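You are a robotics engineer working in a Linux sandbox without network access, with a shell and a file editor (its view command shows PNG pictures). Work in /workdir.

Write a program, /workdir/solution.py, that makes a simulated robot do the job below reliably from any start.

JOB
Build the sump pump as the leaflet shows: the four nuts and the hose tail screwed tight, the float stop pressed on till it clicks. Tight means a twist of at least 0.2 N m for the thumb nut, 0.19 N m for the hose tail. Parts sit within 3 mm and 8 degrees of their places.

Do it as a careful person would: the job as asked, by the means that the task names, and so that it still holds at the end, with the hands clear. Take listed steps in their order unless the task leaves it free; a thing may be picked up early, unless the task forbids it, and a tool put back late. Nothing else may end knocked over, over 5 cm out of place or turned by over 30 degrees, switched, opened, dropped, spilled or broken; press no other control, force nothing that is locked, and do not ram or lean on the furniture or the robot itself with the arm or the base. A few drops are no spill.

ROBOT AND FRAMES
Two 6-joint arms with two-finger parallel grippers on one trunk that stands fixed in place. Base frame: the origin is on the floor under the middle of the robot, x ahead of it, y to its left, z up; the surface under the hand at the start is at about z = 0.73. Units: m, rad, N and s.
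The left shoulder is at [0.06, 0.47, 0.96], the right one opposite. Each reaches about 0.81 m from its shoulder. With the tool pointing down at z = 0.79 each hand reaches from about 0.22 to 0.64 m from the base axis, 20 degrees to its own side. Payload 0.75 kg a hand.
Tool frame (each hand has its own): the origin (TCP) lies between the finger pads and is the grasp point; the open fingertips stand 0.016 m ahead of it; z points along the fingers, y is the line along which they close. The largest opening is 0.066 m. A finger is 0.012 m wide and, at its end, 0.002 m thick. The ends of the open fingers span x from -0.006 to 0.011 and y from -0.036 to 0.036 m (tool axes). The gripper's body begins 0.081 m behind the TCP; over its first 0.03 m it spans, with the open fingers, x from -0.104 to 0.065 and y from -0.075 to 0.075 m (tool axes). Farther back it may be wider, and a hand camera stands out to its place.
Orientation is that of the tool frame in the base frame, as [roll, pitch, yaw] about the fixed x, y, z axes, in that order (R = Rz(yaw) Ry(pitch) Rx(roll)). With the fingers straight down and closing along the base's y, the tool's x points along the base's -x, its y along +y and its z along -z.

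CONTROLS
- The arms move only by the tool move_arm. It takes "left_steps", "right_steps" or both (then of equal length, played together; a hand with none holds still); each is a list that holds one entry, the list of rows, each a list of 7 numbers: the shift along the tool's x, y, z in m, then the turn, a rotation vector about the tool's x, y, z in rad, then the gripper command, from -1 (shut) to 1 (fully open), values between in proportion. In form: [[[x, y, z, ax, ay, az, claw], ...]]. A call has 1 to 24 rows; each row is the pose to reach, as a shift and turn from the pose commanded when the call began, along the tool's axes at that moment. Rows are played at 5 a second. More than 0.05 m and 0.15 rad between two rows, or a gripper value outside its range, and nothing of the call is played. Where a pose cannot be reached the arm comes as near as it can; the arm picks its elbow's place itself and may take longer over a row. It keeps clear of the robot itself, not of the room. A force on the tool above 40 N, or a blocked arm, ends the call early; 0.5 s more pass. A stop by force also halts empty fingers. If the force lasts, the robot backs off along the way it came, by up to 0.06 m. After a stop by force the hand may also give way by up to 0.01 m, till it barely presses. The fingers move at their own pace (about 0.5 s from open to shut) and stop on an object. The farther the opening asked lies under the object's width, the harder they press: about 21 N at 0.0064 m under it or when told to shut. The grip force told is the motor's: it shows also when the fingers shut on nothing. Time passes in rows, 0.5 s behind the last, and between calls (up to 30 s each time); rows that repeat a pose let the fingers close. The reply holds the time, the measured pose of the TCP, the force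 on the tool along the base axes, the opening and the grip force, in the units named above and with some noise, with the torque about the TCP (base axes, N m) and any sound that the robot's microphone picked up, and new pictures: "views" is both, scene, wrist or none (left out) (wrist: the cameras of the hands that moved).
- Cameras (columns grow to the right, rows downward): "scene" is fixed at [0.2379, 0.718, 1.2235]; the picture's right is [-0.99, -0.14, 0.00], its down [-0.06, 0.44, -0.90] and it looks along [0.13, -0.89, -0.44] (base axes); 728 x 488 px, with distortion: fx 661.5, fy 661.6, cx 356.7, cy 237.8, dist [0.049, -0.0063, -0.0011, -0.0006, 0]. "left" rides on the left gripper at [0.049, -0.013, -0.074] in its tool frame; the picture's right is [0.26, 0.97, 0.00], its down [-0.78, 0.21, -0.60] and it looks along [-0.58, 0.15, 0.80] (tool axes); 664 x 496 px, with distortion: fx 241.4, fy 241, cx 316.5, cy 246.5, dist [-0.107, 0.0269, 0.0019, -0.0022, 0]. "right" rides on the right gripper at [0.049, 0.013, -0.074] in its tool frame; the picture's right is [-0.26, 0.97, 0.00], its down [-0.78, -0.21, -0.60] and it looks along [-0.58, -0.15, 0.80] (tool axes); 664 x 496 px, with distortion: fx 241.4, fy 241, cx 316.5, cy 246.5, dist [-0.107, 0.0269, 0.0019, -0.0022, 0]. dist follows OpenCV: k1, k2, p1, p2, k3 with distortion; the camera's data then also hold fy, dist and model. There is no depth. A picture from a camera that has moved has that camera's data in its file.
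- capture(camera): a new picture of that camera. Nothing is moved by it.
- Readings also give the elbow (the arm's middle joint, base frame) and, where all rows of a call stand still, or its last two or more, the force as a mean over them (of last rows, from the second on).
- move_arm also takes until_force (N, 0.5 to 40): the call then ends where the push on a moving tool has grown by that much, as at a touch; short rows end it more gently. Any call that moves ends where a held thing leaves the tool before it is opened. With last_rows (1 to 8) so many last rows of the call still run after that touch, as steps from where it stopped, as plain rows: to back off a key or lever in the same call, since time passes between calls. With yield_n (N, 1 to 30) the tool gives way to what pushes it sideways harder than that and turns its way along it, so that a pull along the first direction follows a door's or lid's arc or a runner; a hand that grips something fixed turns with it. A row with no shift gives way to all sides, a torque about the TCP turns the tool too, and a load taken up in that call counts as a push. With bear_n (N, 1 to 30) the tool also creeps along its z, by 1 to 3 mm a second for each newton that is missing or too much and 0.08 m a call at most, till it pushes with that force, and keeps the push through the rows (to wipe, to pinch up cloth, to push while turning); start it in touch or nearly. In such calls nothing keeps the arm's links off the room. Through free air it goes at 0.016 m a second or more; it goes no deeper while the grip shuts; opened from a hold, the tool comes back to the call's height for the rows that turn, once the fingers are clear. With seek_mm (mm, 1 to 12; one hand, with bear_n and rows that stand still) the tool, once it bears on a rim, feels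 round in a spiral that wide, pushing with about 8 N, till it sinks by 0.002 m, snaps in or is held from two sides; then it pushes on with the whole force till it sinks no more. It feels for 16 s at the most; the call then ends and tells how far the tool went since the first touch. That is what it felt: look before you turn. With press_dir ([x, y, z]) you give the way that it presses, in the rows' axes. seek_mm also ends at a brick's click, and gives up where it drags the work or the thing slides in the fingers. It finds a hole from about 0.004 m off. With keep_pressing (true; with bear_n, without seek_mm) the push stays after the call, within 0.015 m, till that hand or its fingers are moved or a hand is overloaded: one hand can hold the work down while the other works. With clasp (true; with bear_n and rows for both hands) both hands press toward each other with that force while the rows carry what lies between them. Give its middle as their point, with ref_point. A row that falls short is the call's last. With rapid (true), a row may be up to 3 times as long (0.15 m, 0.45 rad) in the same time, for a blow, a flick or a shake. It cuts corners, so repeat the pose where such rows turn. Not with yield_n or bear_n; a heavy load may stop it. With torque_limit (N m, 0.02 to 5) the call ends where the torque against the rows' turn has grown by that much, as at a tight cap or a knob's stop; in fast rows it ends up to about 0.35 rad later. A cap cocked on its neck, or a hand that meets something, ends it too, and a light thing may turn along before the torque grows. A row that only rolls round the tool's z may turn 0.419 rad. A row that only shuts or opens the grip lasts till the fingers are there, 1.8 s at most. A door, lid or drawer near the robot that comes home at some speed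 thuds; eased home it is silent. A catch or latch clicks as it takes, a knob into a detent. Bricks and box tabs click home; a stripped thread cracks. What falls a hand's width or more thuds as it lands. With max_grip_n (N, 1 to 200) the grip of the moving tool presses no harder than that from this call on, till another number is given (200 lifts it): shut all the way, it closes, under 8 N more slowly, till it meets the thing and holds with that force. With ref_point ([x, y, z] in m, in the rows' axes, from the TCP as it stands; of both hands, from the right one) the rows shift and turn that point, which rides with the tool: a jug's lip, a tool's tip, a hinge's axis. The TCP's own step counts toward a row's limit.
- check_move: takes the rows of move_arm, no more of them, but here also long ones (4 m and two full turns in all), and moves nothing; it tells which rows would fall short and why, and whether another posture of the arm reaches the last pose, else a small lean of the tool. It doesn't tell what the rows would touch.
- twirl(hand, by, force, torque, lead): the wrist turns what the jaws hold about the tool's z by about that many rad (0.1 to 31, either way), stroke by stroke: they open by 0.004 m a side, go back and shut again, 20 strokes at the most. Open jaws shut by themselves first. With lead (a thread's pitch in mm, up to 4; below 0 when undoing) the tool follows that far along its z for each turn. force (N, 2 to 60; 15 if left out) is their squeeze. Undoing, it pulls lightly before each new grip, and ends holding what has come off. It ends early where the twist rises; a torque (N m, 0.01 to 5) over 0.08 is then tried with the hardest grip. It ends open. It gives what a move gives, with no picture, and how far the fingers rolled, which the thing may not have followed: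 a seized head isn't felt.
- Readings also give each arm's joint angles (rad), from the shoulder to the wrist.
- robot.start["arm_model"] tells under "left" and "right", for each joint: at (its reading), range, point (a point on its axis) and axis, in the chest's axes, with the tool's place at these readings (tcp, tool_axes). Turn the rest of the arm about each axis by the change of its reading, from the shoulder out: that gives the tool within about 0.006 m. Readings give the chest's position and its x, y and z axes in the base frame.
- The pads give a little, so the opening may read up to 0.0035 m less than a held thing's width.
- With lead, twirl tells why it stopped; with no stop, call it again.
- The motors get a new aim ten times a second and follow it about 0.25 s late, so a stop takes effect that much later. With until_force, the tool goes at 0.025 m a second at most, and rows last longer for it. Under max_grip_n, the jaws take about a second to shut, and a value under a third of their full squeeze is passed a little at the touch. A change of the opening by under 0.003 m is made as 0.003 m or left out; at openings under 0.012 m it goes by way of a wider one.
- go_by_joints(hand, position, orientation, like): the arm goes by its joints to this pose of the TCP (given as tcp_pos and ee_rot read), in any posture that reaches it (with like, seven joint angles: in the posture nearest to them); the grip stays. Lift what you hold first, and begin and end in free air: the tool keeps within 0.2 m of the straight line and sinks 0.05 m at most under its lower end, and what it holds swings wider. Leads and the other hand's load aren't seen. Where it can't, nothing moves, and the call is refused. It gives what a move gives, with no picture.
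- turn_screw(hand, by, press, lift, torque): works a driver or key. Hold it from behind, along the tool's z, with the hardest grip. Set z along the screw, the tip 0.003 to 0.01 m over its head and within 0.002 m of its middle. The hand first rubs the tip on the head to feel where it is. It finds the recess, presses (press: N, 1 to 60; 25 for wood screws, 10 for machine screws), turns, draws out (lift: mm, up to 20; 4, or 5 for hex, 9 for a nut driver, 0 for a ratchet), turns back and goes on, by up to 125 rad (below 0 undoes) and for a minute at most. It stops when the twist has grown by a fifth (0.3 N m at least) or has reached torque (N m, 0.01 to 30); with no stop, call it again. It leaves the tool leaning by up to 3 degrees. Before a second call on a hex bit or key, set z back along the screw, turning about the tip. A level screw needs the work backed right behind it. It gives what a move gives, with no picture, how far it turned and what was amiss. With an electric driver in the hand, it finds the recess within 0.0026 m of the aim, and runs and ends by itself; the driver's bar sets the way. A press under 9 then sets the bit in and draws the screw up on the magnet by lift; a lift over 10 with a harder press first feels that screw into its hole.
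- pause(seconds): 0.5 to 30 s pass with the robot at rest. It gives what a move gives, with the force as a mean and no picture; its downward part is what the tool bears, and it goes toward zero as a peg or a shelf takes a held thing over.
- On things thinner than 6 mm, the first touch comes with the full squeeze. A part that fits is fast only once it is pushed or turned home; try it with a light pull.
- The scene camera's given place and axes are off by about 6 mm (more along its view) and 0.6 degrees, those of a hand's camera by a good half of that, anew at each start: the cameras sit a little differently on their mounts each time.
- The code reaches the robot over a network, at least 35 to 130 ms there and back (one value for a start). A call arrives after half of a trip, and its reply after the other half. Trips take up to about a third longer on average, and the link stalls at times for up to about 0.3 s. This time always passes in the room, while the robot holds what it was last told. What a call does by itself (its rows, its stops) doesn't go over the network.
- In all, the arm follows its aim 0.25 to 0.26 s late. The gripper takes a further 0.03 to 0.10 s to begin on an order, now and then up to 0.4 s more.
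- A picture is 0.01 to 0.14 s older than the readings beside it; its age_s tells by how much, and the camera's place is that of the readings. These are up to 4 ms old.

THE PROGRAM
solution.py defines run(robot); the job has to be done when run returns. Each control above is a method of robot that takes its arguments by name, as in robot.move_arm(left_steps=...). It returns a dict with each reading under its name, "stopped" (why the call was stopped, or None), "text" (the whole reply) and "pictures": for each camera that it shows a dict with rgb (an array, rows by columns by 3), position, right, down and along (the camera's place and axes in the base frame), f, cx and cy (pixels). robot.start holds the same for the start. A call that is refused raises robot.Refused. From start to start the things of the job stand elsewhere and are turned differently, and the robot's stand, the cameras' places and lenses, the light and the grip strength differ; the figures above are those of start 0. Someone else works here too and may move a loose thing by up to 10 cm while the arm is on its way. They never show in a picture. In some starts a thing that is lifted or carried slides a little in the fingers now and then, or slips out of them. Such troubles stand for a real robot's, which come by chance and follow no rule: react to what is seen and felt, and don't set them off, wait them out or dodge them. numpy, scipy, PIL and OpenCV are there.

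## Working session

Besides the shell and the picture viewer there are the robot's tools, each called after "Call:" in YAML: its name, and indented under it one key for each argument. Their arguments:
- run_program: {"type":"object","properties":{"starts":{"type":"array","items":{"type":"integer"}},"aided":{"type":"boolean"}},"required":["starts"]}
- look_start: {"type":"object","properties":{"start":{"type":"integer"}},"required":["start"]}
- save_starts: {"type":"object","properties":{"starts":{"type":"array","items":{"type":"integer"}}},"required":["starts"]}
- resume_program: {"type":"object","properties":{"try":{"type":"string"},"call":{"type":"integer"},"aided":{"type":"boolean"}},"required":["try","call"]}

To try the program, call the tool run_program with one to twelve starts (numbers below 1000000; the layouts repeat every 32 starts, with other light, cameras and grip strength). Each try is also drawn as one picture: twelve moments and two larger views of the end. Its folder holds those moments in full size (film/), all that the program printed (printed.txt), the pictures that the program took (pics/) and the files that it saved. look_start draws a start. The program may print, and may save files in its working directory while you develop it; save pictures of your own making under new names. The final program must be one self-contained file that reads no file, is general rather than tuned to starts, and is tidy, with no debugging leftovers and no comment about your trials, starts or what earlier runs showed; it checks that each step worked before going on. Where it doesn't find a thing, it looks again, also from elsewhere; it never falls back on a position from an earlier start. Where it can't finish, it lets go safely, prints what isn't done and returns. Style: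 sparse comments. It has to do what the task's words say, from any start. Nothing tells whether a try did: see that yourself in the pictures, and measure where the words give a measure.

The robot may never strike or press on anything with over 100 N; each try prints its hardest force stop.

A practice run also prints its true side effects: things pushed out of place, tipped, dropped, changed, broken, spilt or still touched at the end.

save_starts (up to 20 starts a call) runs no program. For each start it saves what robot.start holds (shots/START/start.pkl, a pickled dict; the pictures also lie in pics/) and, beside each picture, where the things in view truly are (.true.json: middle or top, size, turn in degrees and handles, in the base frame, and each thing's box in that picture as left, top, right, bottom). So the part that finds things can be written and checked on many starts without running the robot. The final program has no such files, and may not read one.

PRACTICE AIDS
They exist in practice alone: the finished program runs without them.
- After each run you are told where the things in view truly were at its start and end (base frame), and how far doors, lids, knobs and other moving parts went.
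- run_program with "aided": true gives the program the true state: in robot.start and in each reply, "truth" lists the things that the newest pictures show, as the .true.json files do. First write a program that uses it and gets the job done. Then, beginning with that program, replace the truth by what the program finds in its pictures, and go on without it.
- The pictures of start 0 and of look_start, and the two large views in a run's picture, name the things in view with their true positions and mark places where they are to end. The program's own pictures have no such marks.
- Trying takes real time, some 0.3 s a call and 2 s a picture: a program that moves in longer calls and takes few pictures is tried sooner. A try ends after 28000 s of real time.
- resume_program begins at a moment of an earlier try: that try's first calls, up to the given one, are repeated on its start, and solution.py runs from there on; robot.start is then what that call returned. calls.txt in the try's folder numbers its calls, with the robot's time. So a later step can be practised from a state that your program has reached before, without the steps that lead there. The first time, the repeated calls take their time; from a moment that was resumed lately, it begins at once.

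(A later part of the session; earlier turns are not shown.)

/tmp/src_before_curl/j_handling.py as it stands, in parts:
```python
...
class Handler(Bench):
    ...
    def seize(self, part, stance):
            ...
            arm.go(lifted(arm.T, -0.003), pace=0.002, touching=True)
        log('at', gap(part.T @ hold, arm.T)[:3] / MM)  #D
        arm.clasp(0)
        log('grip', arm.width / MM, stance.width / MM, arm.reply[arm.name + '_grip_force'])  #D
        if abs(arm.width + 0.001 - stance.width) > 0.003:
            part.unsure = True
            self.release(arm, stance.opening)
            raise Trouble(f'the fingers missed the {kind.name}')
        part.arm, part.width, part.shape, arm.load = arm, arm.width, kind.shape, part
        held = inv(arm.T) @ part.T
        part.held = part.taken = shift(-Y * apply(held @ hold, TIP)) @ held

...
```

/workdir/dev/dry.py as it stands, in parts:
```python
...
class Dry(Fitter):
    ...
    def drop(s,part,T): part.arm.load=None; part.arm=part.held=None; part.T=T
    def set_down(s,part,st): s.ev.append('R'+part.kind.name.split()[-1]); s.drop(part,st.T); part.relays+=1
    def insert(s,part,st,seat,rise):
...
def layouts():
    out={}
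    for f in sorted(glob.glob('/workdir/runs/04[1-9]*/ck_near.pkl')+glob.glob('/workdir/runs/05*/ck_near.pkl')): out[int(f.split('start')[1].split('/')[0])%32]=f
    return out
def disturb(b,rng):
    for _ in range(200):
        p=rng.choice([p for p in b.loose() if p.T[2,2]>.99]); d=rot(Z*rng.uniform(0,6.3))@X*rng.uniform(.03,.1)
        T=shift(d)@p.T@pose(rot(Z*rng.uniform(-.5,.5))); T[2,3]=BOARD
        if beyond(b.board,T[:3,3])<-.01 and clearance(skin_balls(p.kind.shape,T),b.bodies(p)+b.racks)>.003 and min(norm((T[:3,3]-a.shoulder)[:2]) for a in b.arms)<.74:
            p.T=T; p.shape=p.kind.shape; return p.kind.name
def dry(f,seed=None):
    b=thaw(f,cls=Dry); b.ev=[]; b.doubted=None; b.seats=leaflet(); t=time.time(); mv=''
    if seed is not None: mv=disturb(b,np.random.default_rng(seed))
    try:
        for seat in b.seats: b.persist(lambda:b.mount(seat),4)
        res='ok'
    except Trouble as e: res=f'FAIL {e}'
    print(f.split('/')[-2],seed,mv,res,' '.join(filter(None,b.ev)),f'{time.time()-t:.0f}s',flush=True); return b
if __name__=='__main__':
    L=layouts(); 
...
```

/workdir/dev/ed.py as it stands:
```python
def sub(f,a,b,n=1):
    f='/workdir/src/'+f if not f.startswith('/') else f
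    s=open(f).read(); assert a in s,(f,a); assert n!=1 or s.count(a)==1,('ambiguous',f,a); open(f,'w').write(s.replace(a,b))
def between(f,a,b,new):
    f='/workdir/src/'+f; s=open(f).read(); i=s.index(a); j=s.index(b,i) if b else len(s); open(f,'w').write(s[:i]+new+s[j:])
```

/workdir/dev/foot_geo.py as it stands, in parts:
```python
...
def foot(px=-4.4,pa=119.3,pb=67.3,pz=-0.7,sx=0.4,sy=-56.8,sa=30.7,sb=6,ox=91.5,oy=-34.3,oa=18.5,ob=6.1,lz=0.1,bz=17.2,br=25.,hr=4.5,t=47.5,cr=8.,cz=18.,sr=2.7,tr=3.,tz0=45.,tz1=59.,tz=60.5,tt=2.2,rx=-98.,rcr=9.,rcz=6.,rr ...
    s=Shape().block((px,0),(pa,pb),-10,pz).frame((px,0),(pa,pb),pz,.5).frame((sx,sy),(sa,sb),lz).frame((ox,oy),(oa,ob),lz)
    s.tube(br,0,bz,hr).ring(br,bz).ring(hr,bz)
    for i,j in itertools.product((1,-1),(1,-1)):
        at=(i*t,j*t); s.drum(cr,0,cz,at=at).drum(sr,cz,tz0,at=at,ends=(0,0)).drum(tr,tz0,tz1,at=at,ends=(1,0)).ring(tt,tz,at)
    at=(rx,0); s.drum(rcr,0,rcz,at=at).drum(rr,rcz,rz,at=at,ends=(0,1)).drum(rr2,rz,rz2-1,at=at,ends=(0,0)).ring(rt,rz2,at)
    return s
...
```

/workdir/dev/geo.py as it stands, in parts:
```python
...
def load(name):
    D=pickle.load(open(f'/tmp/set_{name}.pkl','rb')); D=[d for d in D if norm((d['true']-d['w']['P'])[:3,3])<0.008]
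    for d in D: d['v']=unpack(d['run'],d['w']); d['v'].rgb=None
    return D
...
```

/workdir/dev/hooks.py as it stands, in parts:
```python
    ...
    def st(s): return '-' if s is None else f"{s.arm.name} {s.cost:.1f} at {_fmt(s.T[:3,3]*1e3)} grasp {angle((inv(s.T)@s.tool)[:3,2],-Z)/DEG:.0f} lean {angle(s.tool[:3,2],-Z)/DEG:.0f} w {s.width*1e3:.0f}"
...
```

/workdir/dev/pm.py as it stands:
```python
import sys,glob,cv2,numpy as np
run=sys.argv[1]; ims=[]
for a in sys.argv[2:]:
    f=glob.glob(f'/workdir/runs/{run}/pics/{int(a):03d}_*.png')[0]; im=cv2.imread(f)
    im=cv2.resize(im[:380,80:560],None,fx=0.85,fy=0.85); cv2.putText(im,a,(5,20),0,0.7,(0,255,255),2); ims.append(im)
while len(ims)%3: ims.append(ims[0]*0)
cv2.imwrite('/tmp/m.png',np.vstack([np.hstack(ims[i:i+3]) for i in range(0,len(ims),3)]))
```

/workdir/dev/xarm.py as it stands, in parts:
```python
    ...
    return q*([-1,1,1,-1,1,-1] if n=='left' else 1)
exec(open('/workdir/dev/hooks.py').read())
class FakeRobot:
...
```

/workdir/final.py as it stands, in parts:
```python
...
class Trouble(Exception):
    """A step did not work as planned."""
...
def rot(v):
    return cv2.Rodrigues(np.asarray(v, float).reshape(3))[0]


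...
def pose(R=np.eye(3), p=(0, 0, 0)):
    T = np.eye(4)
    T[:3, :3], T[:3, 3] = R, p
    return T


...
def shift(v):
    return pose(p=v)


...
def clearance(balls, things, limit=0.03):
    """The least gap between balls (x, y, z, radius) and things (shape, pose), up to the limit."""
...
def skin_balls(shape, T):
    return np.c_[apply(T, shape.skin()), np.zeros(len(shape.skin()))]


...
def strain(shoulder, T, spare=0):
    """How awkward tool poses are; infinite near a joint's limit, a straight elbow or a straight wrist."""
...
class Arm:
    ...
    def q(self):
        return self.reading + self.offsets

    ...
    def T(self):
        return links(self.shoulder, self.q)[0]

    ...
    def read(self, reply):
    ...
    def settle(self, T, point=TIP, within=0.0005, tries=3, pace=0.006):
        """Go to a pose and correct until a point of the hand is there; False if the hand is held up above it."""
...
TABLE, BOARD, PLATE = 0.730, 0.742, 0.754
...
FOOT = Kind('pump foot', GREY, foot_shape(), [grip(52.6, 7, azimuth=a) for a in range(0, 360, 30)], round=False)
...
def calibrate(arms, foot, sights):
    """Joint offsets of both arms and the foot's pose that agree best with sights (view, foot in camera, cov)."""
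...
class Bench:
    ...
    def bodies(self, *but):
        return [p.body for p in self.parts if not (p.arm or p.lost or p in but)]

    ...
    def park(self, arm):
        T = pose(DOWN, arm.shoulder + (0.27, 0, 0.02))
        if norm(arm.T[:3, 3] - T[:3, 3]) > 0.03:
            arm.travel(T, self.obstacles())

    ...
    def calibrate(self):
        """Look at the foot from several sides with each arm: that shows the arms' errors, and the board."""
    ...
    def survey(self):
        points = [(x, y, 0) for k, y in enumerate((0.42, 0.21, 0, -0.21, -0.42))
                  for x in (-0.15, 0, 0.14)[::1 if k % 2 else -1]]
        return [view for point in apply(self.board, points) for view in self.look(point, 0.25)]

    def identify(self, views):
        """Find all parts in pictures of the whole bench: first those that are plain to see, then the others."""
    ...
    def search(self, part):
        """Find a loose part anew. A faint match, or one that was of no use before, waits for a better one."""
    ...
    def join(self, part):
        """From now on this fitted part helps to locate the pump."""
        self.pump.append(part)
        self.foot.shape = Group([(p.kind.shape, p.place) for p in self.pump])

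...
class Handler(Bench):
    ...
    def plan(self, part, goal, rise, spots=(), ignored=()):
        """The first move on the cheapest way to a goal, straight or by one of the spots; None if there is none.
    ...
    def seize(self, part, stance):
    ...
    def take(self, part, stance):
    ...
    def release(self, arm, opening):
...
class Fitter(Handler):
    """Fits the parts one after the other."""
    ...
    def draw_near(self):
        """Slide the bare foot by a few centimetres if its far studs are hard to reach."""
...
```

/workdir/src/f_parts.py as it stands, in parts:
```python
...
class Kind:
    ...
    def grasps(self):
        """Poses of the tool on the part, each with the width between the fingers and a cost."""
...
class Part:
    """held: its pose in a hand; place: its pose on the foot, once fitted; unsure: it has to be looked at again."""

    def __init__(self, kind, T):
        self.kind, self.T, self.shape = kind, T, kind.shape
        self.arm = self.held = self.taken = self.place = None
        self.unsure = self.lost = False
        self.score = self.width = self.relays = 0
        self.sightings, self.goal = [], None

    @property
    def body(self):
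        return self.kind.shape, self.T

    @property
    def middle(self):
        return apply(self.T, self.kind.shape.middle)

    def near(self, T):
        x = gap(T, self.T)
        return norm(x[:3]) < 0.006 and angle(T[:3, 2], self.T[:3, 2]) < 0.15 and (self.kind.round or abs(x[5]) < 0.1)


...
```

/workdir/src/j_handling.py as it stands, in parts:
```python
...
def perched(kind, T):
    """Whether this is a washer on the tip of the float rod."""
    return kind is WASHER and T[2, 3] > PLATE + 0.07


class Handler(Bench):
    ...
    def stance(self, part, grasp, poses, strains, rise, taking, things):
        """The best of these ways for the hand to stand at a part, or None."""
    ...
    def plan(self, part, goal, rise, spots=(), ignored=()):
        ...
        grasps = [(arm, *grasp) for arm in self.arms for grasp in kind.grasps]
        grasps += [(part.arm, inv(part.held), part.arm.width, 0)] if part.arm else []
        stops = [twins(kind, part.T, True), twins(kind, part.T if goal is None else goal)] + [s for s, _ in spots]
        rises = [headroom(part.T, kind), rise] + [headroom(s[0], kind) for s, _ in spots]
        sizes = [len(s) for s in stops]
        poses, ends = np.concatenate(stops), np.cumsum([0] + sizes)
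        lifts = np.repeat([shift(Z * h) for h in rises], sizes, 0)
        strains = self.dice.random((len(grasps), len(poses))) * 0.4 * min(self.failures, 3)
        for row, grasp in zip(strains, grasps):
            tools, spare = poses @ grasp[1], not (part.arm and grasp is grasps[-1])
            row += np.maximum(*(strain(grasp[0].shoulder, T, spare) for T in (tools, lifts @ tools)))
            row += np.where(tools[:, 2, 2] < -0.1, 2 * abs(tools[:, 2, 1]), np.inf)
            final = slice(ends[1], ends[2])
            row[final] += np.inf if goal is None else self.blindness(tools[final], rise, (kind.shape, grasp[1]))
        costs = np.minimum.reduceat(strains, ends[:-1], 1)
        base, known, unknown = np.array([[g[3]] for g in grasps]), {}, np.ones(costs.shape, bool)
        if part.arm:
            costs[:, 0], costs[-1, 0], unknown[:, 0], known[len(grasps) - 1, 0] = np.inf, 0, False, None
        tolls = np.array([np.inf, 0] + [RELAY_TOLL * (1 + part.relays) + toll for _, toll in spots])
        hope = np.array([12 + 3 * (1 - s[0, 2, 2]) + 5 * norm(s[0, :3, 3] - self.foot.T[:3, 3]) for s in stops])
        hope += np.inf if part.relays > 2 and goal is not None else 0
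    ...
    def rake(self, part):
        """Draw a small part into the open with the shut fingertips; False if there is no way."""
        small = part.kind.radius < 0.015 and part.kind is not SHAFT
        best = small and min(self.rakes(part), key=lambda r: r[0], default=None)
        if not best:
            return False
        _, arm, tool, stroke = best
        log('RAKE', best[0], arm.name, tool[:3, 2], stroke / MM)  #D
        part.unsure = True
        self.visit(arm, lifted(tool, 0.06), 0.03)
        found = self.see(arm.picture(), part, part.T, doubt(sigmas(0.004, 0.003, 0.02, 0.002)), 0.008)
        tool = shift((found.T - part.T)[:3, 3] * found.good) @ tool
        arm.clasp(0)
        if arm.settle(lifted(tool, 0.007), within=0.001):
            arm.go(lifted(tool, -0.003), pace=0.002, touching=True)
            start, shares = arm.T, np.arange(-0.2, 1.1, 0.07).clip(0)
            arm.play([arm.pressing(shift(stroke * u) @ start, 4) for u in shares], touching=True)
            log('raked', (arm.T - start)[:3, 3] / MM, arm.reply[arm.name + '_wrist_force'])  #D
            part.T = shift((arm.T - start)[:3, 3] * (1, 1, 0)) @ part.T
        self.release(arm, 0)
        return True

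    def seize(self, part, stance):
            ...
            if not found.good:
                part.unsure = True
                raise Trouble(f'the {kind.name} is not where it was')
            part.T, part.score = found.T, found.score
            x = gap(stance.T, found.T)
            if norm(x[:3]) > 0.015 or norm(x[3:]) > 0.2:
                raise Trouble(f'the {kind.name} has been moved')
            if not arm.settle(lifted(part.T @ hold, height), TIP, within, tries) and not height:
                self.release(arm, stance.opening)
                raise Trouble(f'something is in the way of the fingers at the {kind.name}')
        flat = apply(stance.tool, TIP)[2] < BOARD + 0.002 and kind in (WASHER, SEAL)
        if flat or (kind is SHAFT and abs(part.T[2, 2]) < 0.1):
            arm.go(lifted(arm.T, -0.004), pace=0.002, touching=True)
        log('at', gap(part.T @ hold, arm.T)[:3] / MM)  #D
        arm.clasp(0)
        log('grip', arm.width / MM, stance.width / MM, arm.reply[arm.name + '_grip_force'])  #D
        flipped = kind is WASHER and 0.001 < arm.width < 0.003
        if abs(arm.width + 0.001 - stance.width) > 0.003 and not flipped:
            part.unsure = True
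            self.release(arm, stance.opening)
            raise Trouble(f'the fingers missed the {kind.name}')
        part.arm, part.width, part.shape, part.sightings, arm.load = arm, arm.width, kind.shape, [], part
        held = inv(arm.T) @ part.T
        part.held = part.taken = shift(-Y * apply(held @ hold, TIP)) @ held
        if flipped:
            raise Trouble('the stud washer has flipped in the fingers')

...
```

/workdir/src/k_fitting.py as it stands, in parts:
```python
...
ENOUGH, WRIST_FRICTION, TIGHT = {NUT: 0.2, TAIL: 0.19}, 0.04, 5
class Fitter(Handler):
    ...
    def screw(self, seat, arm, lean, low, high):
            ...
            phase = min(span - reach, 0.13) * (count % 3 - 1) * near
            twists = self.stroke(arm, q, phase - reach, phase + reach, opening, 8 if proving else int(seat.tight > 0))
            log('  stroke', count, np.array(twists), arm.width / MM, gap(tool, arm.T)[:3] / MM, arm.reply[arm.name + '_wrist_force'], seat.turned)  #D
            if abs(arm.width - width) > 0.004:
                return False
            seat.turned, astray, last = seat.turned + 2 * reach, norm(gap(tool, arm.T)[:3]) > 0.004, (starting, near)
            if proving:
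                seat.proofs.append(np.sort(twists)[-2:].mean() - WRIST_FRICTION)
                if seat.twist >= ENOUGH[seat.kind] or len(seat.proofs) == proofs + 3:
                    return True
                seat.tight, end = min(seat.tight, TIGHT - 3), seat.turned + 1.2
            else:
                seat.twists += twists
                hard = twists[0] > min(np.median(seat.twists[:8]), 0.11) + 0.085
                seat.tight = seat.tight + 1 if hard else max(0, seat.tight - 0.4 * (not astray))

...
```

```bash
cd /workdir; cp solution.py old/solution_048.py; cat > solution.py <<'EOF'
exec(open('/workdir/final.py').read())
def run(robot):
    b=Fitter(robot); b.calibrate(); b.identify(b.survey())
    b.origin=b.foot.T; b.draw_near()
    move=b.plan(b.foot,shift((0,-0.03,0))@b.foot.T,0.01); arm=move.take.arm; b.seize(b.foot,move.take)
    arm.settle(shift((0,-0.035,0))@arm.T,within=0.002,tries=2,pace=0.004); b.release(arm,move.take.opening); b.park(arm)
EOF
```

```text
(no output)
```

Call:
run_program:
  starts: [15]
  aided: true

```text
start 15: the program ran to its end; ended at 191 s after 98 calls; force stops 0; side effects: none; picture: runs/049_start15/film.png
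truly, at the start (base frame, m): pump foot middle [0.453, -0.075, 0.794], turned -90.0 degrees; inlet screen middle [0.597, 0.051, 0.75], turned -90.0 degrees; ceramic shaft middle [0.597, -0.019, 0.779], turned -90.0 degrees; thrust bush middle [0.623, 0.117, 0.746], turned -13.0 degrees; pump casing middle [0.485, 0.295, 0.764], turned 116.0 degrees; impeller middle [0.306, -0.299, 0.759], turned -155.0 degrees; casing seal middle [0.593, -0.229, 0.754], turned -90.0 degrees; pump motor middle [0.66, -0.386, 0.779], turned 76.0 degrees; stud washer middle [0.452, 0.092, 0.751], turned -90.0 degrees; stud washer middle [0.452, 0.144, 0.751], turned -90.0 degrees; stud washer middle [0.397, 0.092, 0.751], turned -90.0 degrees; stud washer middle [0.397, 0.144, 0.751], turned -90.0 degrees; check valve middle [0.35, 0.139, 0.759], turned -180.0 degrees; switch float middle [0.348, -0.388, 0.76], turned 114.0 degrees; thumb nut middle [0.365, -0.451, 0.749], turned -6.0 degrees; thumb nut middle [0.329, -0.222, 0.749], turned -98.0 degrees
truly, at the end (base frame, m): pump foot middle [0.413, -0.128, 0.794], turned -90.0 degrees; inlet screen middle [0.597, 0.05, 0.75], turned -90.0 degrees; ceramic shaft middle [0.597, -0.02, 0.779], turned -90.0 degrees; thrust bush middle [0.623, 0.116, 0.746], turned -13.0 degrees; pump casing middle [0.485, 0.294, 0.764], turned 116.0 degrees; impeller middle [0.306, -0.3, 0.759], turned -155.0 degrees; casing seal middle [0.593, -0.23, 0.754], turned -90.0 degrees; pump motor middle [0.66, -0.386, 0.779], turned 76.0 degrees; stud washer middle [0.452, 0.092, 0.751], turned -90.0 degrees; stud washer middle [0.451, 0.144, 0.751], turned -90.0 degrees; stud washer middle [0.397, 0.091, 0.751], turned -90.0 degrees; stud washer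 middle [0.396, 0.143, 0.751], turned -90.0 degrees; check valve middle [0.35, 0.139, 0.759], turned -180.0 degrees; switch float middle [0.348, -0.388, 0.76], turned 114.0 degrees; thumb nut middle [0.365, -0.451, 0.749], turned -6.0 degrees; thumb nut middle [0.329, -0.222, 0.749], turned -98.0 degrees
```

```bash
cd /workdir; cp old/solution_048.py solution.py
```

```text
(no output)
```

```bash
cd /workdir; ls -lt dev | head -20; cat dev/tw2.py | head -40; echo ------; cat dev/tw3.py | head -60; ls runs | sed 's/_start.*//' | uniq -c | tail -22 | tr '\n' ' '
```

```text
total 220
-rw-r--r-- 1 agent agent  516 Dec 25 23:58 mont.py
-rw-r--r-- 1 agent agent  411 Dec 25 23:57 pm.py
-rw-r--r-- 1 agent agent  485 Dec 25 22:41 solution_dev.py
-rw-r--r-- 1 agent agent 2296 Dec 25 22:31 shaft.py
-rw-r--r-- 1 agent agent 1703 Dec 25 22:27 tw3.py
-rw-r--r-- 1 agent agent  930 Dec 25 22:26 tw.py
-rw-r--r-- 1 agent agent 1402 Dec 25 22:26 tw2.py
-rw-r--r-- 1 agent agent  543 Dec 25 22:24 calls.py
-rw-r--r-- 1 agent agent 2568 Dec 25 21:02 dry.py
-rw-r--r-- 1 agent agent 1444 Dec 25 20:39 crop.py
-rw-r--r-- 1 agent agent 1211 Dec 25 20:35 rackset.py
-rw-r--r-- 1 agent agent 1247 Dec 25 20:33 picks2.py
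-rw-r--r-- 1 agent agent 1051 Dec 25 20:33 picks.py
-rw-r--r-- 1 agent agent 2000 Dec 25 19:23 geo.py
-rw-r--r-- 1 agent agent  843 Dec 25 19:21 wset.py
-rw-r--r-- 1 agent agent 2530 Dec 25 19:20 bias.py
-rw-r--r-- 1 agent agent 1110 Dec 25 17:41 hidden.py
-rw-r--r-- 1 agent agent  944 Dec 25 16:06 moves.py
-rw-r--r-- 1 agent agent 1278 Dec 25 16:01 seat.py
import sys,re,glob,numpy as np
sys.path.insert(0,'/workdir/dev')
from rec import *
for run in sorted(sum((glob.glob(f"/workdir/runs/{a}*") for a in sys.argv[1:]),[])):
    try: L=readlog(run)
    except Exception: continue
    S=[];W=None
    def tr(c,name): return [t for t in L[c][2].get('truth') or [] if t['name']==name]
    for l in open(run+'/log.txt'):
        m=re.match(r'\[(\d+)\]\s+(.*)',l)
        if not m: continue
        t=m[2].split()
        if t[0]=='WRENCH': W=t[1:]; S=[]; c0=int(m[1])
        if t[0]=='stroke': S.append((int(m[1]),float(t[2]),float(t[3]),0 if "]" in t[-1] else float(t[-1])))
        if t[0]=='TIGHT' and S and t[2]=='nut':
            S=np.array(S); c1=int(m[1]); p=np.array(L[int(S[-1,0])][2][W[0]+'_tcp_pos'])
            Y=[];F=None
            for c in range(c0,c1+1):
                if L[c][0]!='capture': continue
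                n=[x for x in tr(c,'thumb nut') if np.linalg.norm(np.array(x['centre'][:2])-p[:2])<0.025]
                f=tr(c,'pump foot'); F=f[0]['yaw'] if f else F
                if n: Y.append((n[0]['yaw'],n[0]['centre'][2]))
            g=L[int(S[-1,0])][2][W[0]+'_grip_force']
            if Y: print(run[-12:],W[0][0],'lean',W[1][:4],'n',len(S),'last %.2f max %.2f'%(np.mean(S[-4:,1]),S[:,1].max()),'g %.0f'%g,'z0',Y[0][1],'diff %.0f'%((Y[0][0]-Y[-1][0])%360),'relfoot %.0f'%((Y[-1][0]-F)%360),[y[0] for y in Y])
            S=[]
------
import sys,re,glob,numpy as np,pickle
sys.path.insert(0,'/workdir/dev')
from rec import *
R=[]
for run in sorted(sum((glob.glob(f"/workdir/runs/{a}*") for a in sys.argv[1:]),[])):
    try: L=readlog(run)
    except Exception: continue
    S=[];W=None;k=0;first={}
    def tr(c,name): return [t for t in L[c][2].get('truth') or [] if t['name']==name]
    for l in open(run+'/log.txt'):
        m=re.match(r'\[(\d+)\]\s+(.*)',l)
        if not m: continue
        t=m[2].split()
        if t[0]=='checkpoint' and t[1].endswith('nut'): k=int(t[1][:2])-10
        if t[0]=='WRENCH': W=t[1:]; S=[]; c0=int(m[1])
        if t[0]=='stroke': S.append((int(m[1]),float(t[2]),float(t[3])))
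        if t[0]=='TIGHT' and S and t[2]=='nut':
            S=np.array(S); c1=int(m[1]); p=np.array(L[int(S[-1,0])][2][W[0]+'_tcp_pos'])
            Y=[];F=None
            for c in range(c0-8,len(L)):
                if L[c][0]!='capture': continue
                n=[x for x in tr(c,'thumb nut') if np.linalg.norm(np.array(x['centre'][:2])-p[:2])<0.03 and x['centre'][2]>0.8]
                f=tr(c,'pump foot'); F=f[0]['yaw'] if f else F
                if n and F is not None: Y.append((n[0]['yaw']-F,n[0]['centre'][2]))
                if c>c1 and len(Y)>1 and Y[-1][1]<0.8125: break
            g=L[int(S[-1,0])][2][W[0]+'_grip_force']
            if len(Y)>1 and Y[0][1]>0.8155 and Y[-1][1]<0.8125: R.append((k,(Y[0][0]-Y[-1][0]+90)%360-90,run[-12:].strip('/'),W[0][0],float(W[1]),len(S),np.mean(S[-4:,1]),S[-8:,1].max(),g))
            S=[]
pickle.dump(R,open('/tmp/tw3.pkl','wb'))
for k in range(4):
    print('stud',k,' '.join(f'{r[1]:.0f}({r[6]*100:.0f},g{r[8]:.0f},l{r[4]:.0f})' for r in sorted(R) if r[0]==k))
      1 028       1 029       1 030       1 031       1 032       1 033       1 034       1 035       1 036      12 037       4 038       1 039      12 040      12 041       1 042      12 043      12 044      12 045      12 046      12 047      12 048       1 049 
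```

```bash
cd /workdir; export OMP_NUM_THREADS=1 OPENBLAS_NUM_THREADS=1; python3 dev/tw3.py 044 045 046 047 | cut -c1-1500; cat dev/thread1.py | head -50; for r in 028 029 030 031 032 033 034 035 036 039 042; do echo $r $(ls -d runs/$r*) $(grep -c PROBE runs/$r*/log.txt 2>/dev/null); done
```

```text
stud 0 -4(17,g26,l10) 0(30,g24,l0) 1(18,g33,l10) 2(16,g27,l0) 5(32,g27,l0) 6(30,g33,l0) 8(38,g32,l0) 10(28,g33,l0) 13(19,g25,l11) 13(25,g25,l0) 15(15,g22,l0) 16(14,g27,l7) 20(22,g33,l15) 21(17,g33,l0) 24(17,g33,l0) 24(22,g33,l10) 26(31,g33,l0) 59(25,g30,l0) 64(28,g33,l0) 65(29,g33,l0) 67(20,g33,l0) 68(25,g32,l0) 69(30,g33,l0) 263(3,g33,l17)
stud 1 0(24,g33,l0) 4(22,g30,l0) 8(23,g33,l0) 10(14,g24,l0) 10(31,g33,l0) 16(22,g33,l0) 17(26,g27,l0) 18(24,g32,l0) 20(18,g33,l0) 23(30,g33,l0) 28(23,g33,l0) 52(14,g22,l0) 53(23,g25,l0) 63(30,g33,l0) 65(29,g33,l0)
stud 2 -23(13,g33,l36) -2(22,g28,l10) 4(22,g24,l0) 4(22,g22,l0) 5(22,g30,l0) 10(17,g33,l0) 11(26,g23,l5) 12(34,g33,l0) 13(16,g23,l7) 14(32,g32,l0) 20(33,g33,l7) 23(24,g33,l0) 23(16,g33,l0) 25(34,g33,l0) 26(29,g33,l0) 27(32,g33,l0) 29(36,g32,l0) 59(38,g33,l0) 59(16,g32,l2) 69(26,g27,l0) 70(28,g33,l0)
stud 3 -4(21,g22,l11) -3(21,g26,l11) -2(22,g25,l10) 3(15,g24,l10) 5(24,g31,l10) 11(18,g33,l0) 15(24,g32,l11) 16(18,g30,l10) 17(30,g25,l0) 18(24,g33,l10) 18(28,g27,l0) 18(23,g23,l10) 24(25,g32,l10) 74(34,g33,l0)
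exec(open('/workdir/dev/full.py').read())
def yaw(b,seat):
    r=_ROBOT[0].capture(camera='scene'); c=[t for t in r['truth'] if t['name']==seat.kind.name]
    c=[t for t in c if norm((b.site(seat)[:3,3]-t['centre'])[:2])<0.03]
    return (c[0]['yaw'],c[0]['centre'][2]) if c else None
def raw(arm,rolls,w,**o):
    base=arm.command
    try: arm.send([base@pose(rot(Z*a)) for a in rolls],[w]*len(rolls),**o); return False
    except Trouble as e: return True
def stand(b,seat):
    arm,lean,low,high=b.wrench(seat); mid=(low+high)/2; op=WRENCH[seat.kind][0]+0.007
    log('WRENCH',seat.kind.name,arm.name,low/DEG,high/DEG)
    b.visit(arm,lifted(b.grip_pose(seat,arm,lean,mid),0.03),op); b.aim(arm,seat,True)
    arm.settle(lifted(b.grip_pose(seat,arm,lean,mid),0.012),within=0.001,tries=2); b.aim(arm,seat,False)
    tool=b.grip_pose(seat,arm,lean,mid); arm.settle(tool,within=0.0006)
    return arm,tool,op
def test(b,seat):
    arm,tool,op=stand(b,seat); q=solve(arm.shoulder,tool)
    def rep(tag): log(tag,'roll',(arm.q[5]-q[5])/DEG,'M',-arm.moment@arm.T[:3,2],'off',gap(tool,arm.T)[:3]/MM,'F',arm.reply[arm.name+'_wrist_force'],'yaw',yaw(b,seat))
    def regrip(a):
        arm.clasp(op)
        if not arm.synced: arm.sync()
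        arm.settle(tool@pose(rot(Z*a)),within=0.0006,pace=0.02); arm.clasp(0)
    rep('start'); regrip(0.4)
    for k in range(12): raw(arm,[-0.06],0); rep('undo')
    for k in range(15): raw(arm,[0.06],0); rep('redo')
    for lim in (0.1,0.15,0.2,0.25,0.3):
        regrip(-0.4); hit=raw(arm,np.arange(1,9)*0.1,0,torque_limit=lim); rep(f'slow {lim} {hit}')
    arm.clasp(op); rep('opened')
    for lim in (0.1,0.15,0.2):
        regrip(0.4); raw(arm,-np.arange(1,9)*0.1,0); rep('undone')
        for k in range(2):
            regrip(-0.4); hit=raw(arm,[0.4,0.8],0,torque_limit=lim); rep(f'fast {lim} {hit}')
    arm.clasp(op); arm.rise(0.04)
def run(robot):
    def f():
        b=restore(robot,'/workdir/runs/041_start45/ck_16tail.pkl')
        for a in b.arms: a.robot=_ROBOT[0]
        for k in (16,13,11): 
            try: test(b,b.seats[k])
            except Trouble as e: log('TROUBLE',e)
    guarded(f)
028 runs/028_start0 0
029 runs/029_start0 0
030 runs/030_start0 0
031 runs/031_start0 0
032 runs/032_start0 0
033 runs/033_start0 0
034 runs/034_start0 0
035 runs/035_start0 0
036 runs/036_start0 0
039 runs/039_start0 0
042 runs/042_start45 0
```

```bash
cd /workdir; awk '/WRENCH thumb/{n++} n==1' runs/042_start45/log.txt | grep -E "start|undo|redo|slow|fast|opened|WRENCH" | sed -E 's/ off / /; s/np.float64//g' | cut -c1-130 | head -60
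```

```text
[1193] WRENCH thumb nut right -48.13 20.05
[1202] start roll 0.06 M 0.00 [0.1,0.3,1.] F [-0.6, -1.2, -1.0] yaw (-173.0, 0.811)
[1208] undo roll 20.83 M -0.25 [-0.3,-0.1,0.2] F [0.0, -0.2, 0.7] yaw (-173.0, 0.811)
[1210] undo roll 17.11 M -0.25 [-0.3,-0.1,0.2] F [1.1, 0.5, 1.0] yaw (-172.0, 0.811)
[1212] undo roll 13.91 M -0.13 [-0.3,-0.1,-0.] F [0.5, 1.0, 0.8] yaw (-172.0, 0.811)
[1214] undo roll 10.18 M -0.19 [-0.,0.1,-0.] F [0.1, 0.5, 0.1] yaw (-172.0, 0.811)
[1216] undo roll 6.89 M -0.26 [0.7,-0.1,-0.2] F [-0.4, -0.4, 0.2] yaw (-171.0, 0.811)
[1218] undo roll 3.49 M -0.31 [1.2,0.1,-0.2] F [-1.1, -1.2, -0.9] yaw (-171.0, 0.811)
[1220] undo roll 0.20 M -0.28 [1.4,-0.1,-0.2] F [-0.1, -1.0, 0.3] yaw (-168.0, 0.811)
[1222] undo roll -3.29 M -0.27 [1.3,-0.1,-0.2] F [0.5, -1.1, -0.5] yaw (-164.0, 0.811)
[1224] undo roll -6.91 M -0.16 [1.3,-0.1,-0.2] F [0.6, -0.1, -0.7] yaw (-161.0, 0.811)
[1226] undo roll -10.52 M -0.18 [1.1,-0.1,-0.3] F [-0.7, -0.6, -0.9] yaw (-157.0, 0.811)
[1228] undo roll -14.11 M -0.13 [1.3,-0.2,-0.1] F [-0.1, -0.3, 1.1] yaw (-154.0, 0.811)
[1230] undo roll -17.32 M -0.11 [1.3,-0.2,-0.1] F [0.1, 1.4, -0.4] yaw (-150.0, 0.811)
[1232] redo roll -15.56 M 0.13 [1.4,-0.1,-0.2] F [0.4, -0.7, -0.5] yaw (-152.0, 0.811)
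[1234] redo roll -11.97 M 0.21 [1.3,-0.2,-0.3] F [-1.2, -0.1, 0.2] yaw (-155.0, 0.811)
[1236] redo roll -8.39 M 0.21 [1.3,-0.1,-0.2] F [-0.8, -0.5, 0.5] yaw (-158.0, 0.811)
[1238] redo roll -5.31 M 0.22 [1.3,-0.1,-0.2] F [-0.5, 0.1, -0.5] yaw (-160.0, 0.811)
[1240] redo roll -1.90 M 0.28 [1.3,-0.1,-0.2] F [0.5, 0.3, 0.6] yaw (-163.0, 0.811)
[1242] redo roll 1.43 M 0.30 [1.1,-0.,-0.5] F [-0.8, 0.2, 0.8] yaw (-165.0, 0.811)
[1244] redo roll 4.94 M 0.33 [1.,-0.,-0.5] F [0.2, 0.5, 0.8] yaw (-167.0, 0.811)
[1246] redo roll 8.37 M 0.29 [0.9,0.1,-0.6] F [-0.2, 0.4, 0.1] yaw (-168.0, 0.811)
[1248] redo roll 11.79 M 0.21 [0.4,-0.1,-0.6] F [0.5, -0.6, 0.4] yaw (-169.0, 0.811)
[1250] redo roll 15.28 M 0.23 [-0.2,-0.3,-0.7] F [1.0, -0.1, 0.1] yaw (-169.0, 0.811)
[1252] redo roll 19.40 M 0.16 [0.6,-0.2,-0.5] F [-1.1, -0.5, 0.3] yaw (-169.0, 0.811)
[1254] redo roll 22.23 M 0.21 [0.5,-0.2,-0.4] F [-0.4, -0.4, 0.4] yaw (-169.0, 0.811)
[1256] redo roll 25.75 M 0.33 [0.8,-0.2,-0.4] F [-3.3, -1.7, 1.3] yaw (-170.0, 0.811)
[1258] redo roll 28.94 M 0.34 [1.1,0.1,-0.4] F [-2.0, -0.7, 2.5] yaw (-171.0, 0.811)
[1260] redo roll 32.42 M 0.33 [1.7,0.5,-0.3] F [-2.5, -1.6, 0.1] yaw (-171.0, 0.811)
[1266] slow 0.1 True roll -19.79 M -0.28 [0.4,-0.1,-0.1] F [-0.9, -0.4, -0.3] yaw (-171.0, 0.811)
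[1274] slow 0.15 True roll -19.21 M -0.27 [0.5,-0.,-0.5] F [-1.0, 0.3, 1.5] yaw (-171.0, 0.811)
[1282] slow 0.2 True roll -17.18 M -0.19 [-1.4,0.7,-0.7] F [1.7, 0.5, 1.0] yaw (-171.0, 0.811)
[1290] slow 0.25 True roll -13.61 M -0.15 [-0.4,0.5,0.] F [1.6, 1.0, 0.4] yaw (-171.0, 0.811)
[1298] slow 0.3 False roll 22.27 M 0.23 [-0.6,-0.4,-0.5] F [1.0, 0.3, 0.4] yaw (-172.0, 0.811)
[1300] opened roll 22.72 M 0.01 [0.,0.2,-0.6] F [0.0, -1.1, 0.3] yaw (-172.0, 0.811)
[1307] undone roll -22.12 M -0.17 [-1.8,1.4,-6.] F [0.3, 1.0, -0.4] yaw (-146.0, 0.811)
[1312] fast 0.1 True roll -7.92 M -0.14 [-0.5,0.1,-0.] F [0.0, 0.9, 1.1] yaw (-154.0, 0.811)
[1319] fast 0.1 True roll -16.83 M -0.07 [-0.,0.3,1.3] F [-1.7, -0.1, 1.2] yaw (-145.0, 0.811)
[1327] undone roll -22.99 M -0.04 [0.2,0.3,-1.] F [0.5, 1.0, 0.2] yaw (-99.0, 0.812)
[1332] fast 0.15 False roll 22.38 M 0.08 [0.6,0.1,1.5] F [-2.2, -1.4, 1.8] yaw (-144.0, 0.811)
[1339] fast 0.15 True roll 4.69 M -0.28 [0.2,-0.,-0.7] F [0.8, 0.1, 0.4] yaw (-170.0, 0.811)
[1345] undone roll -22.18 M -0.04 [0.4,0.1,1.] F [-1.2, -0.7, 2.2] yaw (-125.0, 0.811)
[1351] fast 0.2 True roll 22.82 M -0.05 [1.1,0.3,-0.4] F [0.0, 0.2, 1.0] yaw (-165.0, 0.811)
[1357] fast 0.2 True roll -16.23 M -0.08 [0.4,0.2,0.9] F [-0.2, -0.1, 1.6] yaw (-152.0, 0.811)
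```

```bash
cd /workdir; cat > dev/tl.py <<'EOF'
import json,glob,re,sys,numpy as np
d='/workdir/runs/'+sys.argv[1]; a,b=map(float,sys.argv[2:4])
caps=[(int(c[0]),float(c[1])) for c in map(str.split,open(d+'/calls.txt')) if c[3]=='capture']
fs=[f for f in sorted(glob.glob(d+'/pics/*.json'),key=lambda f:int(re.search(r'/(\d+)_[a-z]+.json',f).group(1))) if '/000_' not in f]
out=[]
for (c,t),f in zip(caps,fs):
    if a<t<b:
        j=json.load(open(f)); p=np.array(j['position']); v=np.array(j['along'])-0.3*np.array(j['down']); q=(p+v*0.1)*1e3
        n,s=f.split('/')[-1][:-5].split('_'); out.append(f"{n}{s[0]}@{t:.0f}({q[0]:.0f},{q[1]:.0f},{q[2]:.0f})")
print(' '.join(out))
EOF
python3 dev/tl.py 048_start201 700 1500; echo; python3 dev/tl.py 048_start206 230 620
```

```text
507l@705(443,95,795) 509l@709(391,-85,812) 514l@713(393,-85,807) 527l@727(392,-85,793) 532l@732(390,-81,814) 534l@747(396,98,790) 537l@750(395,100,755) 544l@760(482,89,895) 546l@762(388,183,896) 548l@764(284,88,892) 552r@779(408,-19,888) 555l@788(407,104,801) 557l@791(402,70,822) 560l@794(406,110,885) 562l@796(382,131,802) 564l@799(383,91,823) 570r@838(392,115,798) 573r@840(391,115,759) 580r@848(393,119,794) 582r@857(505,-108,827) 585r@860(505,-105,820) 594r@872(504,-105,804) 599r@876(504,-103,836) 602r@893(464,17,803) 605r@896(465,19,762) 623l@927(533,55,883) 625l@929(455,145,884) 627l@931(361,39,888) 631r@941(459,-90,891) 634l@951(454,33,798) 636l@956(434,15,820) 640r@981(468,13,800) 643r@984(464,15,761) 655l@1010(532,51,881) 657l@1012(455,140,881) 659l@1014(360,35,889) 662r@1024(460,-92,892) 664r@1042(442,27,797) 668r@1046(446,24,751) 684l@1076(533,53,883) 686l@1079(456,139,881) 688l@1081(361,36,889) 691r@1090(459,-89,889) 695l@1100(452,30,797) 697l@1106(436,12,820) 701r@1124(452,17,792) 704r@1127(451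,17,750) 718l@1152(533,43,883) 720l@1154(456,131,882) 722l@1156(362,31,888) 726r@1165(464,-100,892) 729l@1176(457,17,800) 732l@1184(436,3,818) 737r@1208(478,11,800) 739r@1210(474,14,761) 758l@1242(539,50,883) 760l@1244(458,138,881) 762l@1246(366,36,891) 765r@1255(469,-95,890) 768l@1266(464,27,798) 771l@1273(438,8,817) 775l@1290(459,31,797) 777l@1292(459,29,758) 784l@1300(455,26,793) 786l@1309(335,-42,797) 795l@1322(340,-45,794) 800r@1342(341,-53,800) 805r@1347(341,-55,758) 810r@1353(337,-55,799) 814r@1362(406,-172,829) 817r@1364(406,-172,818) 824r@1371(407,-170,803) 828r@1374(406,-170,828) 830r@1380(507,-327,806) 832r@1382(507,-326,763) 839r@1390(506,-325,809) 841r@1393(485,-175,832) 844r@1395(486,-176,824) 855r@1409(486,-175,813) 859r@1413(485,-176,833) 861r@1416(489,-170,831) 864r@1419(490,-170,814) 883r@1457(489,-171,802) 901r@1495(489,-171,802)

154r@237(449,-117,795) 159r@242(451,-116,837) 163l@254(516,104,805) 166l@257(518,105,761) 173l@264(518,103,802) 175l@266(533,84,808) 187l@280(537,80,803) 189l@283(540,81,811) 192l@287(539,82,763) 197l@292(538,82,805) 199l@294(533,85,806) 210l@307(534,82,800) 213l@310(535,85,807) 216l@313(534,86,761) 222l@320(534,87,808) 224l@322(534,84,810) 236l@337(538,79,801) 238l@340(537,83,807) 242l@343(537,83,763) 248l@350(536,85,807) 250l@352(534,84,808) 261l@365(536,84,800) 263l@368(537,85,810) 265l@370(536,86,763) 271l@378(537,88,809) 273l@380(532,83,809) 285l@393(534,82,801) 287l@396(536,83,810) 289l@398(536,83,763) 299l@408(538,83,813) 301l@410(533,83,807) 311l@423(534,82,802) 314l@425(535,86,809) 317l@428(537,85,762) 321l@434(538,85,807) 323l@438(533,77,807) 335l@452(537,73,803) 339r@464(544,79,803) 341r@466(545,77,762) 348r@474(543,75,795) 351r@482(444,-120,837) 354r@484(444,-119,829) 357r@488(443,-119,767) 371r@501(444,-121,741)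 376r@506(444,-120,795) 378r@513(570,-87,800) 381r@516(571,-84,759) 387r@523(570,-85,800) 390r@526(453,-107,844) 393r@529(444,-130,835) 414r@551(445,-130,767) 420r@557(446,-131,841) 423l@566(649,247,885) 425l@569(617,187,885) 427l@575(624,281,840) 430l@579(624,276,784) 437l@587(621,279,838) 441l@603(406,-88,856) 446l@607(409,-87,851) 450l@610(409,-87,834)
```

```bash
cd /workdir; python3 dev/pm.py 048_start201 602 605 634 643 668 704 739 777 784; awk '$1>=560 && $1<=700' runs/048_start201/calls.txt | tr '\n' ';' | sed 's/ s move_arm/m/g; s/ s capture/C/g' | cut -c1-700
```

```text
560 899.2m;561 899.9m;562 900.7m;563 901.5m;564 902.4m;565 903.6m;566 904.4m;567 905.5m;568 907.3m;569 909.3m;570 910.2m;571 915.8m;572 921.1m;573 921.9m;574 926.8m;575 926.8C;576 929.0m;577 929.1C;578 931.3m;579 931.4C;580 936.1m;581 940.5m;582 940.6C;583 945.5m;584 950.7m;585 950.8C;586 956.4m;587 956.5C;588 970.4m;589 975.9m;590 981.3m;591 981.4C;592 983.5m;593 984.2m;594 984.3C;595 985.8m;596 986.8m;597 987.5m;598 988.5m;599 990.3m;600 992.5m;601 998.1m;602 1003.7m;603 1004.6m;604 1009.7m;605 1009.8C;606 1012.0m;607 1012.1C;608 1014.3m;609 1014.4C;610 1019.3m;611 1023.7m;612 1023.8C;613 1042.3m;614 1042.4C;615 1044.7m;616 1045.6m;617 1045.7C;618 1047.2m;619 1048.0m;620 1048.8m;621 1049.6
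```

View /tmp/m.png

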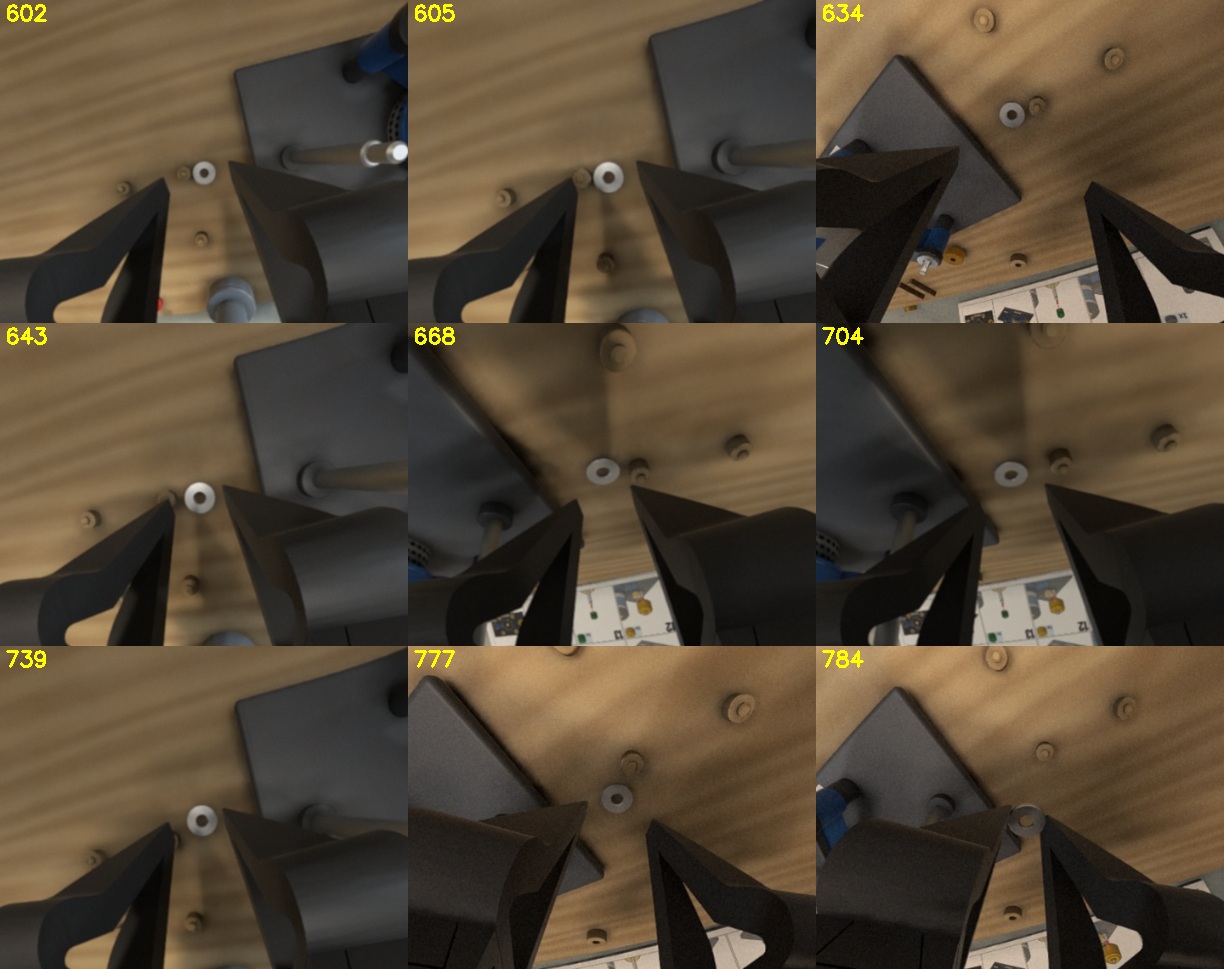

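```bash
cd /workdir; export OMP_NUM_THREADS=1 OPENBLAS_NUM_THREADS=1; python3 - <<'EOF'
exec(open('dev/ed.py').read())
J='j_handling.py'; K='k_fitting.py'
sub(K,"if seat.twist >= ENOUGH[seat.kind] or len(seat.proofs) == proofs + 3:","if seat.twist >= 1.15 * ENOUGH[seat.kind] or len(seat.proofs) == proofs + 3:")
sub(J,'''        for row, grasp in zip(strains, grasps):
            tools, spare = poses @ grasp[1], not (part.arm and grasp is grasps[-1])
            row += np.maximum(*(strain(grasp[0].shoulder, T, spare) for T in (tools, lifts @ tools)))
            row += np.where(tools[:, 2, 2] < -0.1, 2 * abs(tools[:, 2, 1]), np.inf)
''','''        # A spot at the very limit of the next hand's reach is of no use if the part lands a little beside it.
        spares = 1 + 0.6 * ((part.relays + self.failures) % 3) * (np.arange(len(poses)) >= ends[2])[:, None]
        for row, grasp in zip(strains, grasps):
            tools, spare = poses @ grasp[1], 0 if part.arm and grasp is grasps[-1] else spares
            row += np.maximum(*(strain(grasp[0].shoulder, T, spare) for T in (tools, lifts @ tools)))
            row += np.where(tools[:, 2, 2] < -0.1, 2 * abs(tools[:, 2, 1]), np.inf)
            row[:ends[1]] += sum(1.5 * (tools[:ends[1], :3, 1] @ missed) ** 6 for missed in part.misses)
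''')
sub(J,'''                self.release(arm, stance.opening)
                raise Trouble(f'something is in the way''','''                part.misses.append(arm.T[:3, 1])
                self.release(arm, stance.opening)
                raise Trouble(f'something is in the way''')
sub(J,'''            part.unsure = True
            self.release(arm, stance.opening)
            raise Trouble(f'the fingers missed''','''            part.unsure = True
            part.misses.append(arm.T[:3, 1])
            self.release(arm, stance.opening)
            raise Trouble(f'the fingers missed''')
sub(J,'''        part.arm, part.width, part.shape, part.sightings, arm.load = arm, arm.width, kind.shape, [], part
''','''        part.arm, part.width, part.shape, arm.load = arm, arm.width, kind.shape, part
        part.sightings, part.misses = [], []
''')
sub('f_parts.py',"self.sightings, self.goal = [], None","self.sightings, self.misses, self.goal = [], [], None")
sub('f_parts.py','''    """held: its pose in a hand; place: its pose on the foot, once fitted; unsure: it has to be looked at again."""
''','''    """held: its pose in a hand; place: its pose on the foot, once fitted; unsure: it has to be looked at again.

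    Since it was last held: sightings, where searches found it; misses, the lines on which fingers closed in vain.
    """
''')
EOF
python3 dev/build.py; grep -n "def thaw" -A10 dev/hooks.py
```

```text
2390 lines; 0 too long
44:def thaw(path,r=None,cls=None):
45-    class U(pickle.Unpickler):
46-        def persistent_load(s,p): return r if p=='robot' else None if p=='view' else _SHARED[p] if p in _SHARED else globals()[p[1:]]
47-    calls,st=U(open(path,'rb')).load(); cls=cls or Fitter; b=cls.__new__(cls); b.__dict__.update(st); b.troubles=(Trouble,)
48-    if r: r.calls=calls; b.troubles=(Trouble,r.Refused)
49-    return b
50-def restore(robot,path): return thaw(path,devrobot(robot))
51-TRUTH=[]
52-def truly(kind,T):
53-    r=_ROBOT[0]
54-    if r is None or not r.truth: return ''
```

```bash
cd /workdir; export OMP_NUM_THREADS=1 OPENBLAS_NUM_THREADS=1; python3 - <<'EOF'
exec(open('dev/ed.py').read())
sub('/workdir/dev/hooks.py',"    if r: r.calls=calls;","    for p in b.parts: p.__dict__.setdefault('misses',[]); p.__dict__.setdefault('sightings',[])\n    for s in b.seats: s.__dict__.setdefault('proofs',[])\n    if r: r.calls=calls;")
sub('/workdir/dev/dry.py',"    if seed is not None: mv=disturb(b,np.random.default_rng(seed))\n",'''    if seed is not None:
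        rng=np.random.default_rng(seed); b.board=shift((*rng.uniform(-.005,.005,2),0))@b.board
        for _ in range(30):
            T=shift((*rng.uniform(-.007,.007,2),0))@b.foot.T@pose(rot(Z*rng.uniform(-.06,.06)))
            if clearance(skin_balls(FOOT.shape,T),b.bodies(b.foot)+b.racks)>0: b.foot.T=T; break
        mv=disturb(b,rng)
''')
sub('/workdir/dev/dry.py',"def set_down(s,part,st): s.ev.append('R'+part.kind.name.split()[-1]); s.drop(part,st.T); part.relays+=1",
 "def set_down(s,part,st): s.ev.append('R'+'t'*bool(st.T[2,3]<TABLE+.002)+'_'+part.kind.name.split()[-1]); s.drop(part,st.T if perched(part.kind,st.T) else shift((*s.dice.normal(0,.002,2),0))@st.T); part.relays+=1")
EOF
(python3 dev/dry.py '[1]' 12 14 > /tmp/a.txt 2>&1 &  python3 dev/dry.py '[1]' 9 1 > /tmp/b.txt 2>&1; wait); cat /tmp/a.txt /tmp/b.txt; python3 -c "
src=open('/workdir/dev/dry.py').read().split('if __name__')[0]; exec(src); print(sorted(layouts()))"
```

```text
047_start172 44 stud washer ok washer24 R_nut R_float 37s
047_start174 46 switch float ok R_valve R_tail 26s
044_start105 41 thumb nut ok R_casing 31s
047_start161 33 check valve ok R_nut nut54 R_tail R_float 43s
[0, 1, 2, 3, 4, 5, 6, 7, 8, 9, 10, 11, 12, 13, 14, 15, 16, 17, 18, 19, 20, 21, 22, 23, 24, 25, 26, 27, 28, 29, 30, 31]
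```

```bash
cd /workdir; export OMP_NUM_THREADS=1 OPENBLAS_NUM_THREADS=1; cp final.py solution.py; cp -r src old/src_050; (nohup nice python3 dev/dry.py '[2,3,4,5]' > /tmp/dry1.txt 2>&1 &) ; sleep 1; echo started
```

```text
started
```

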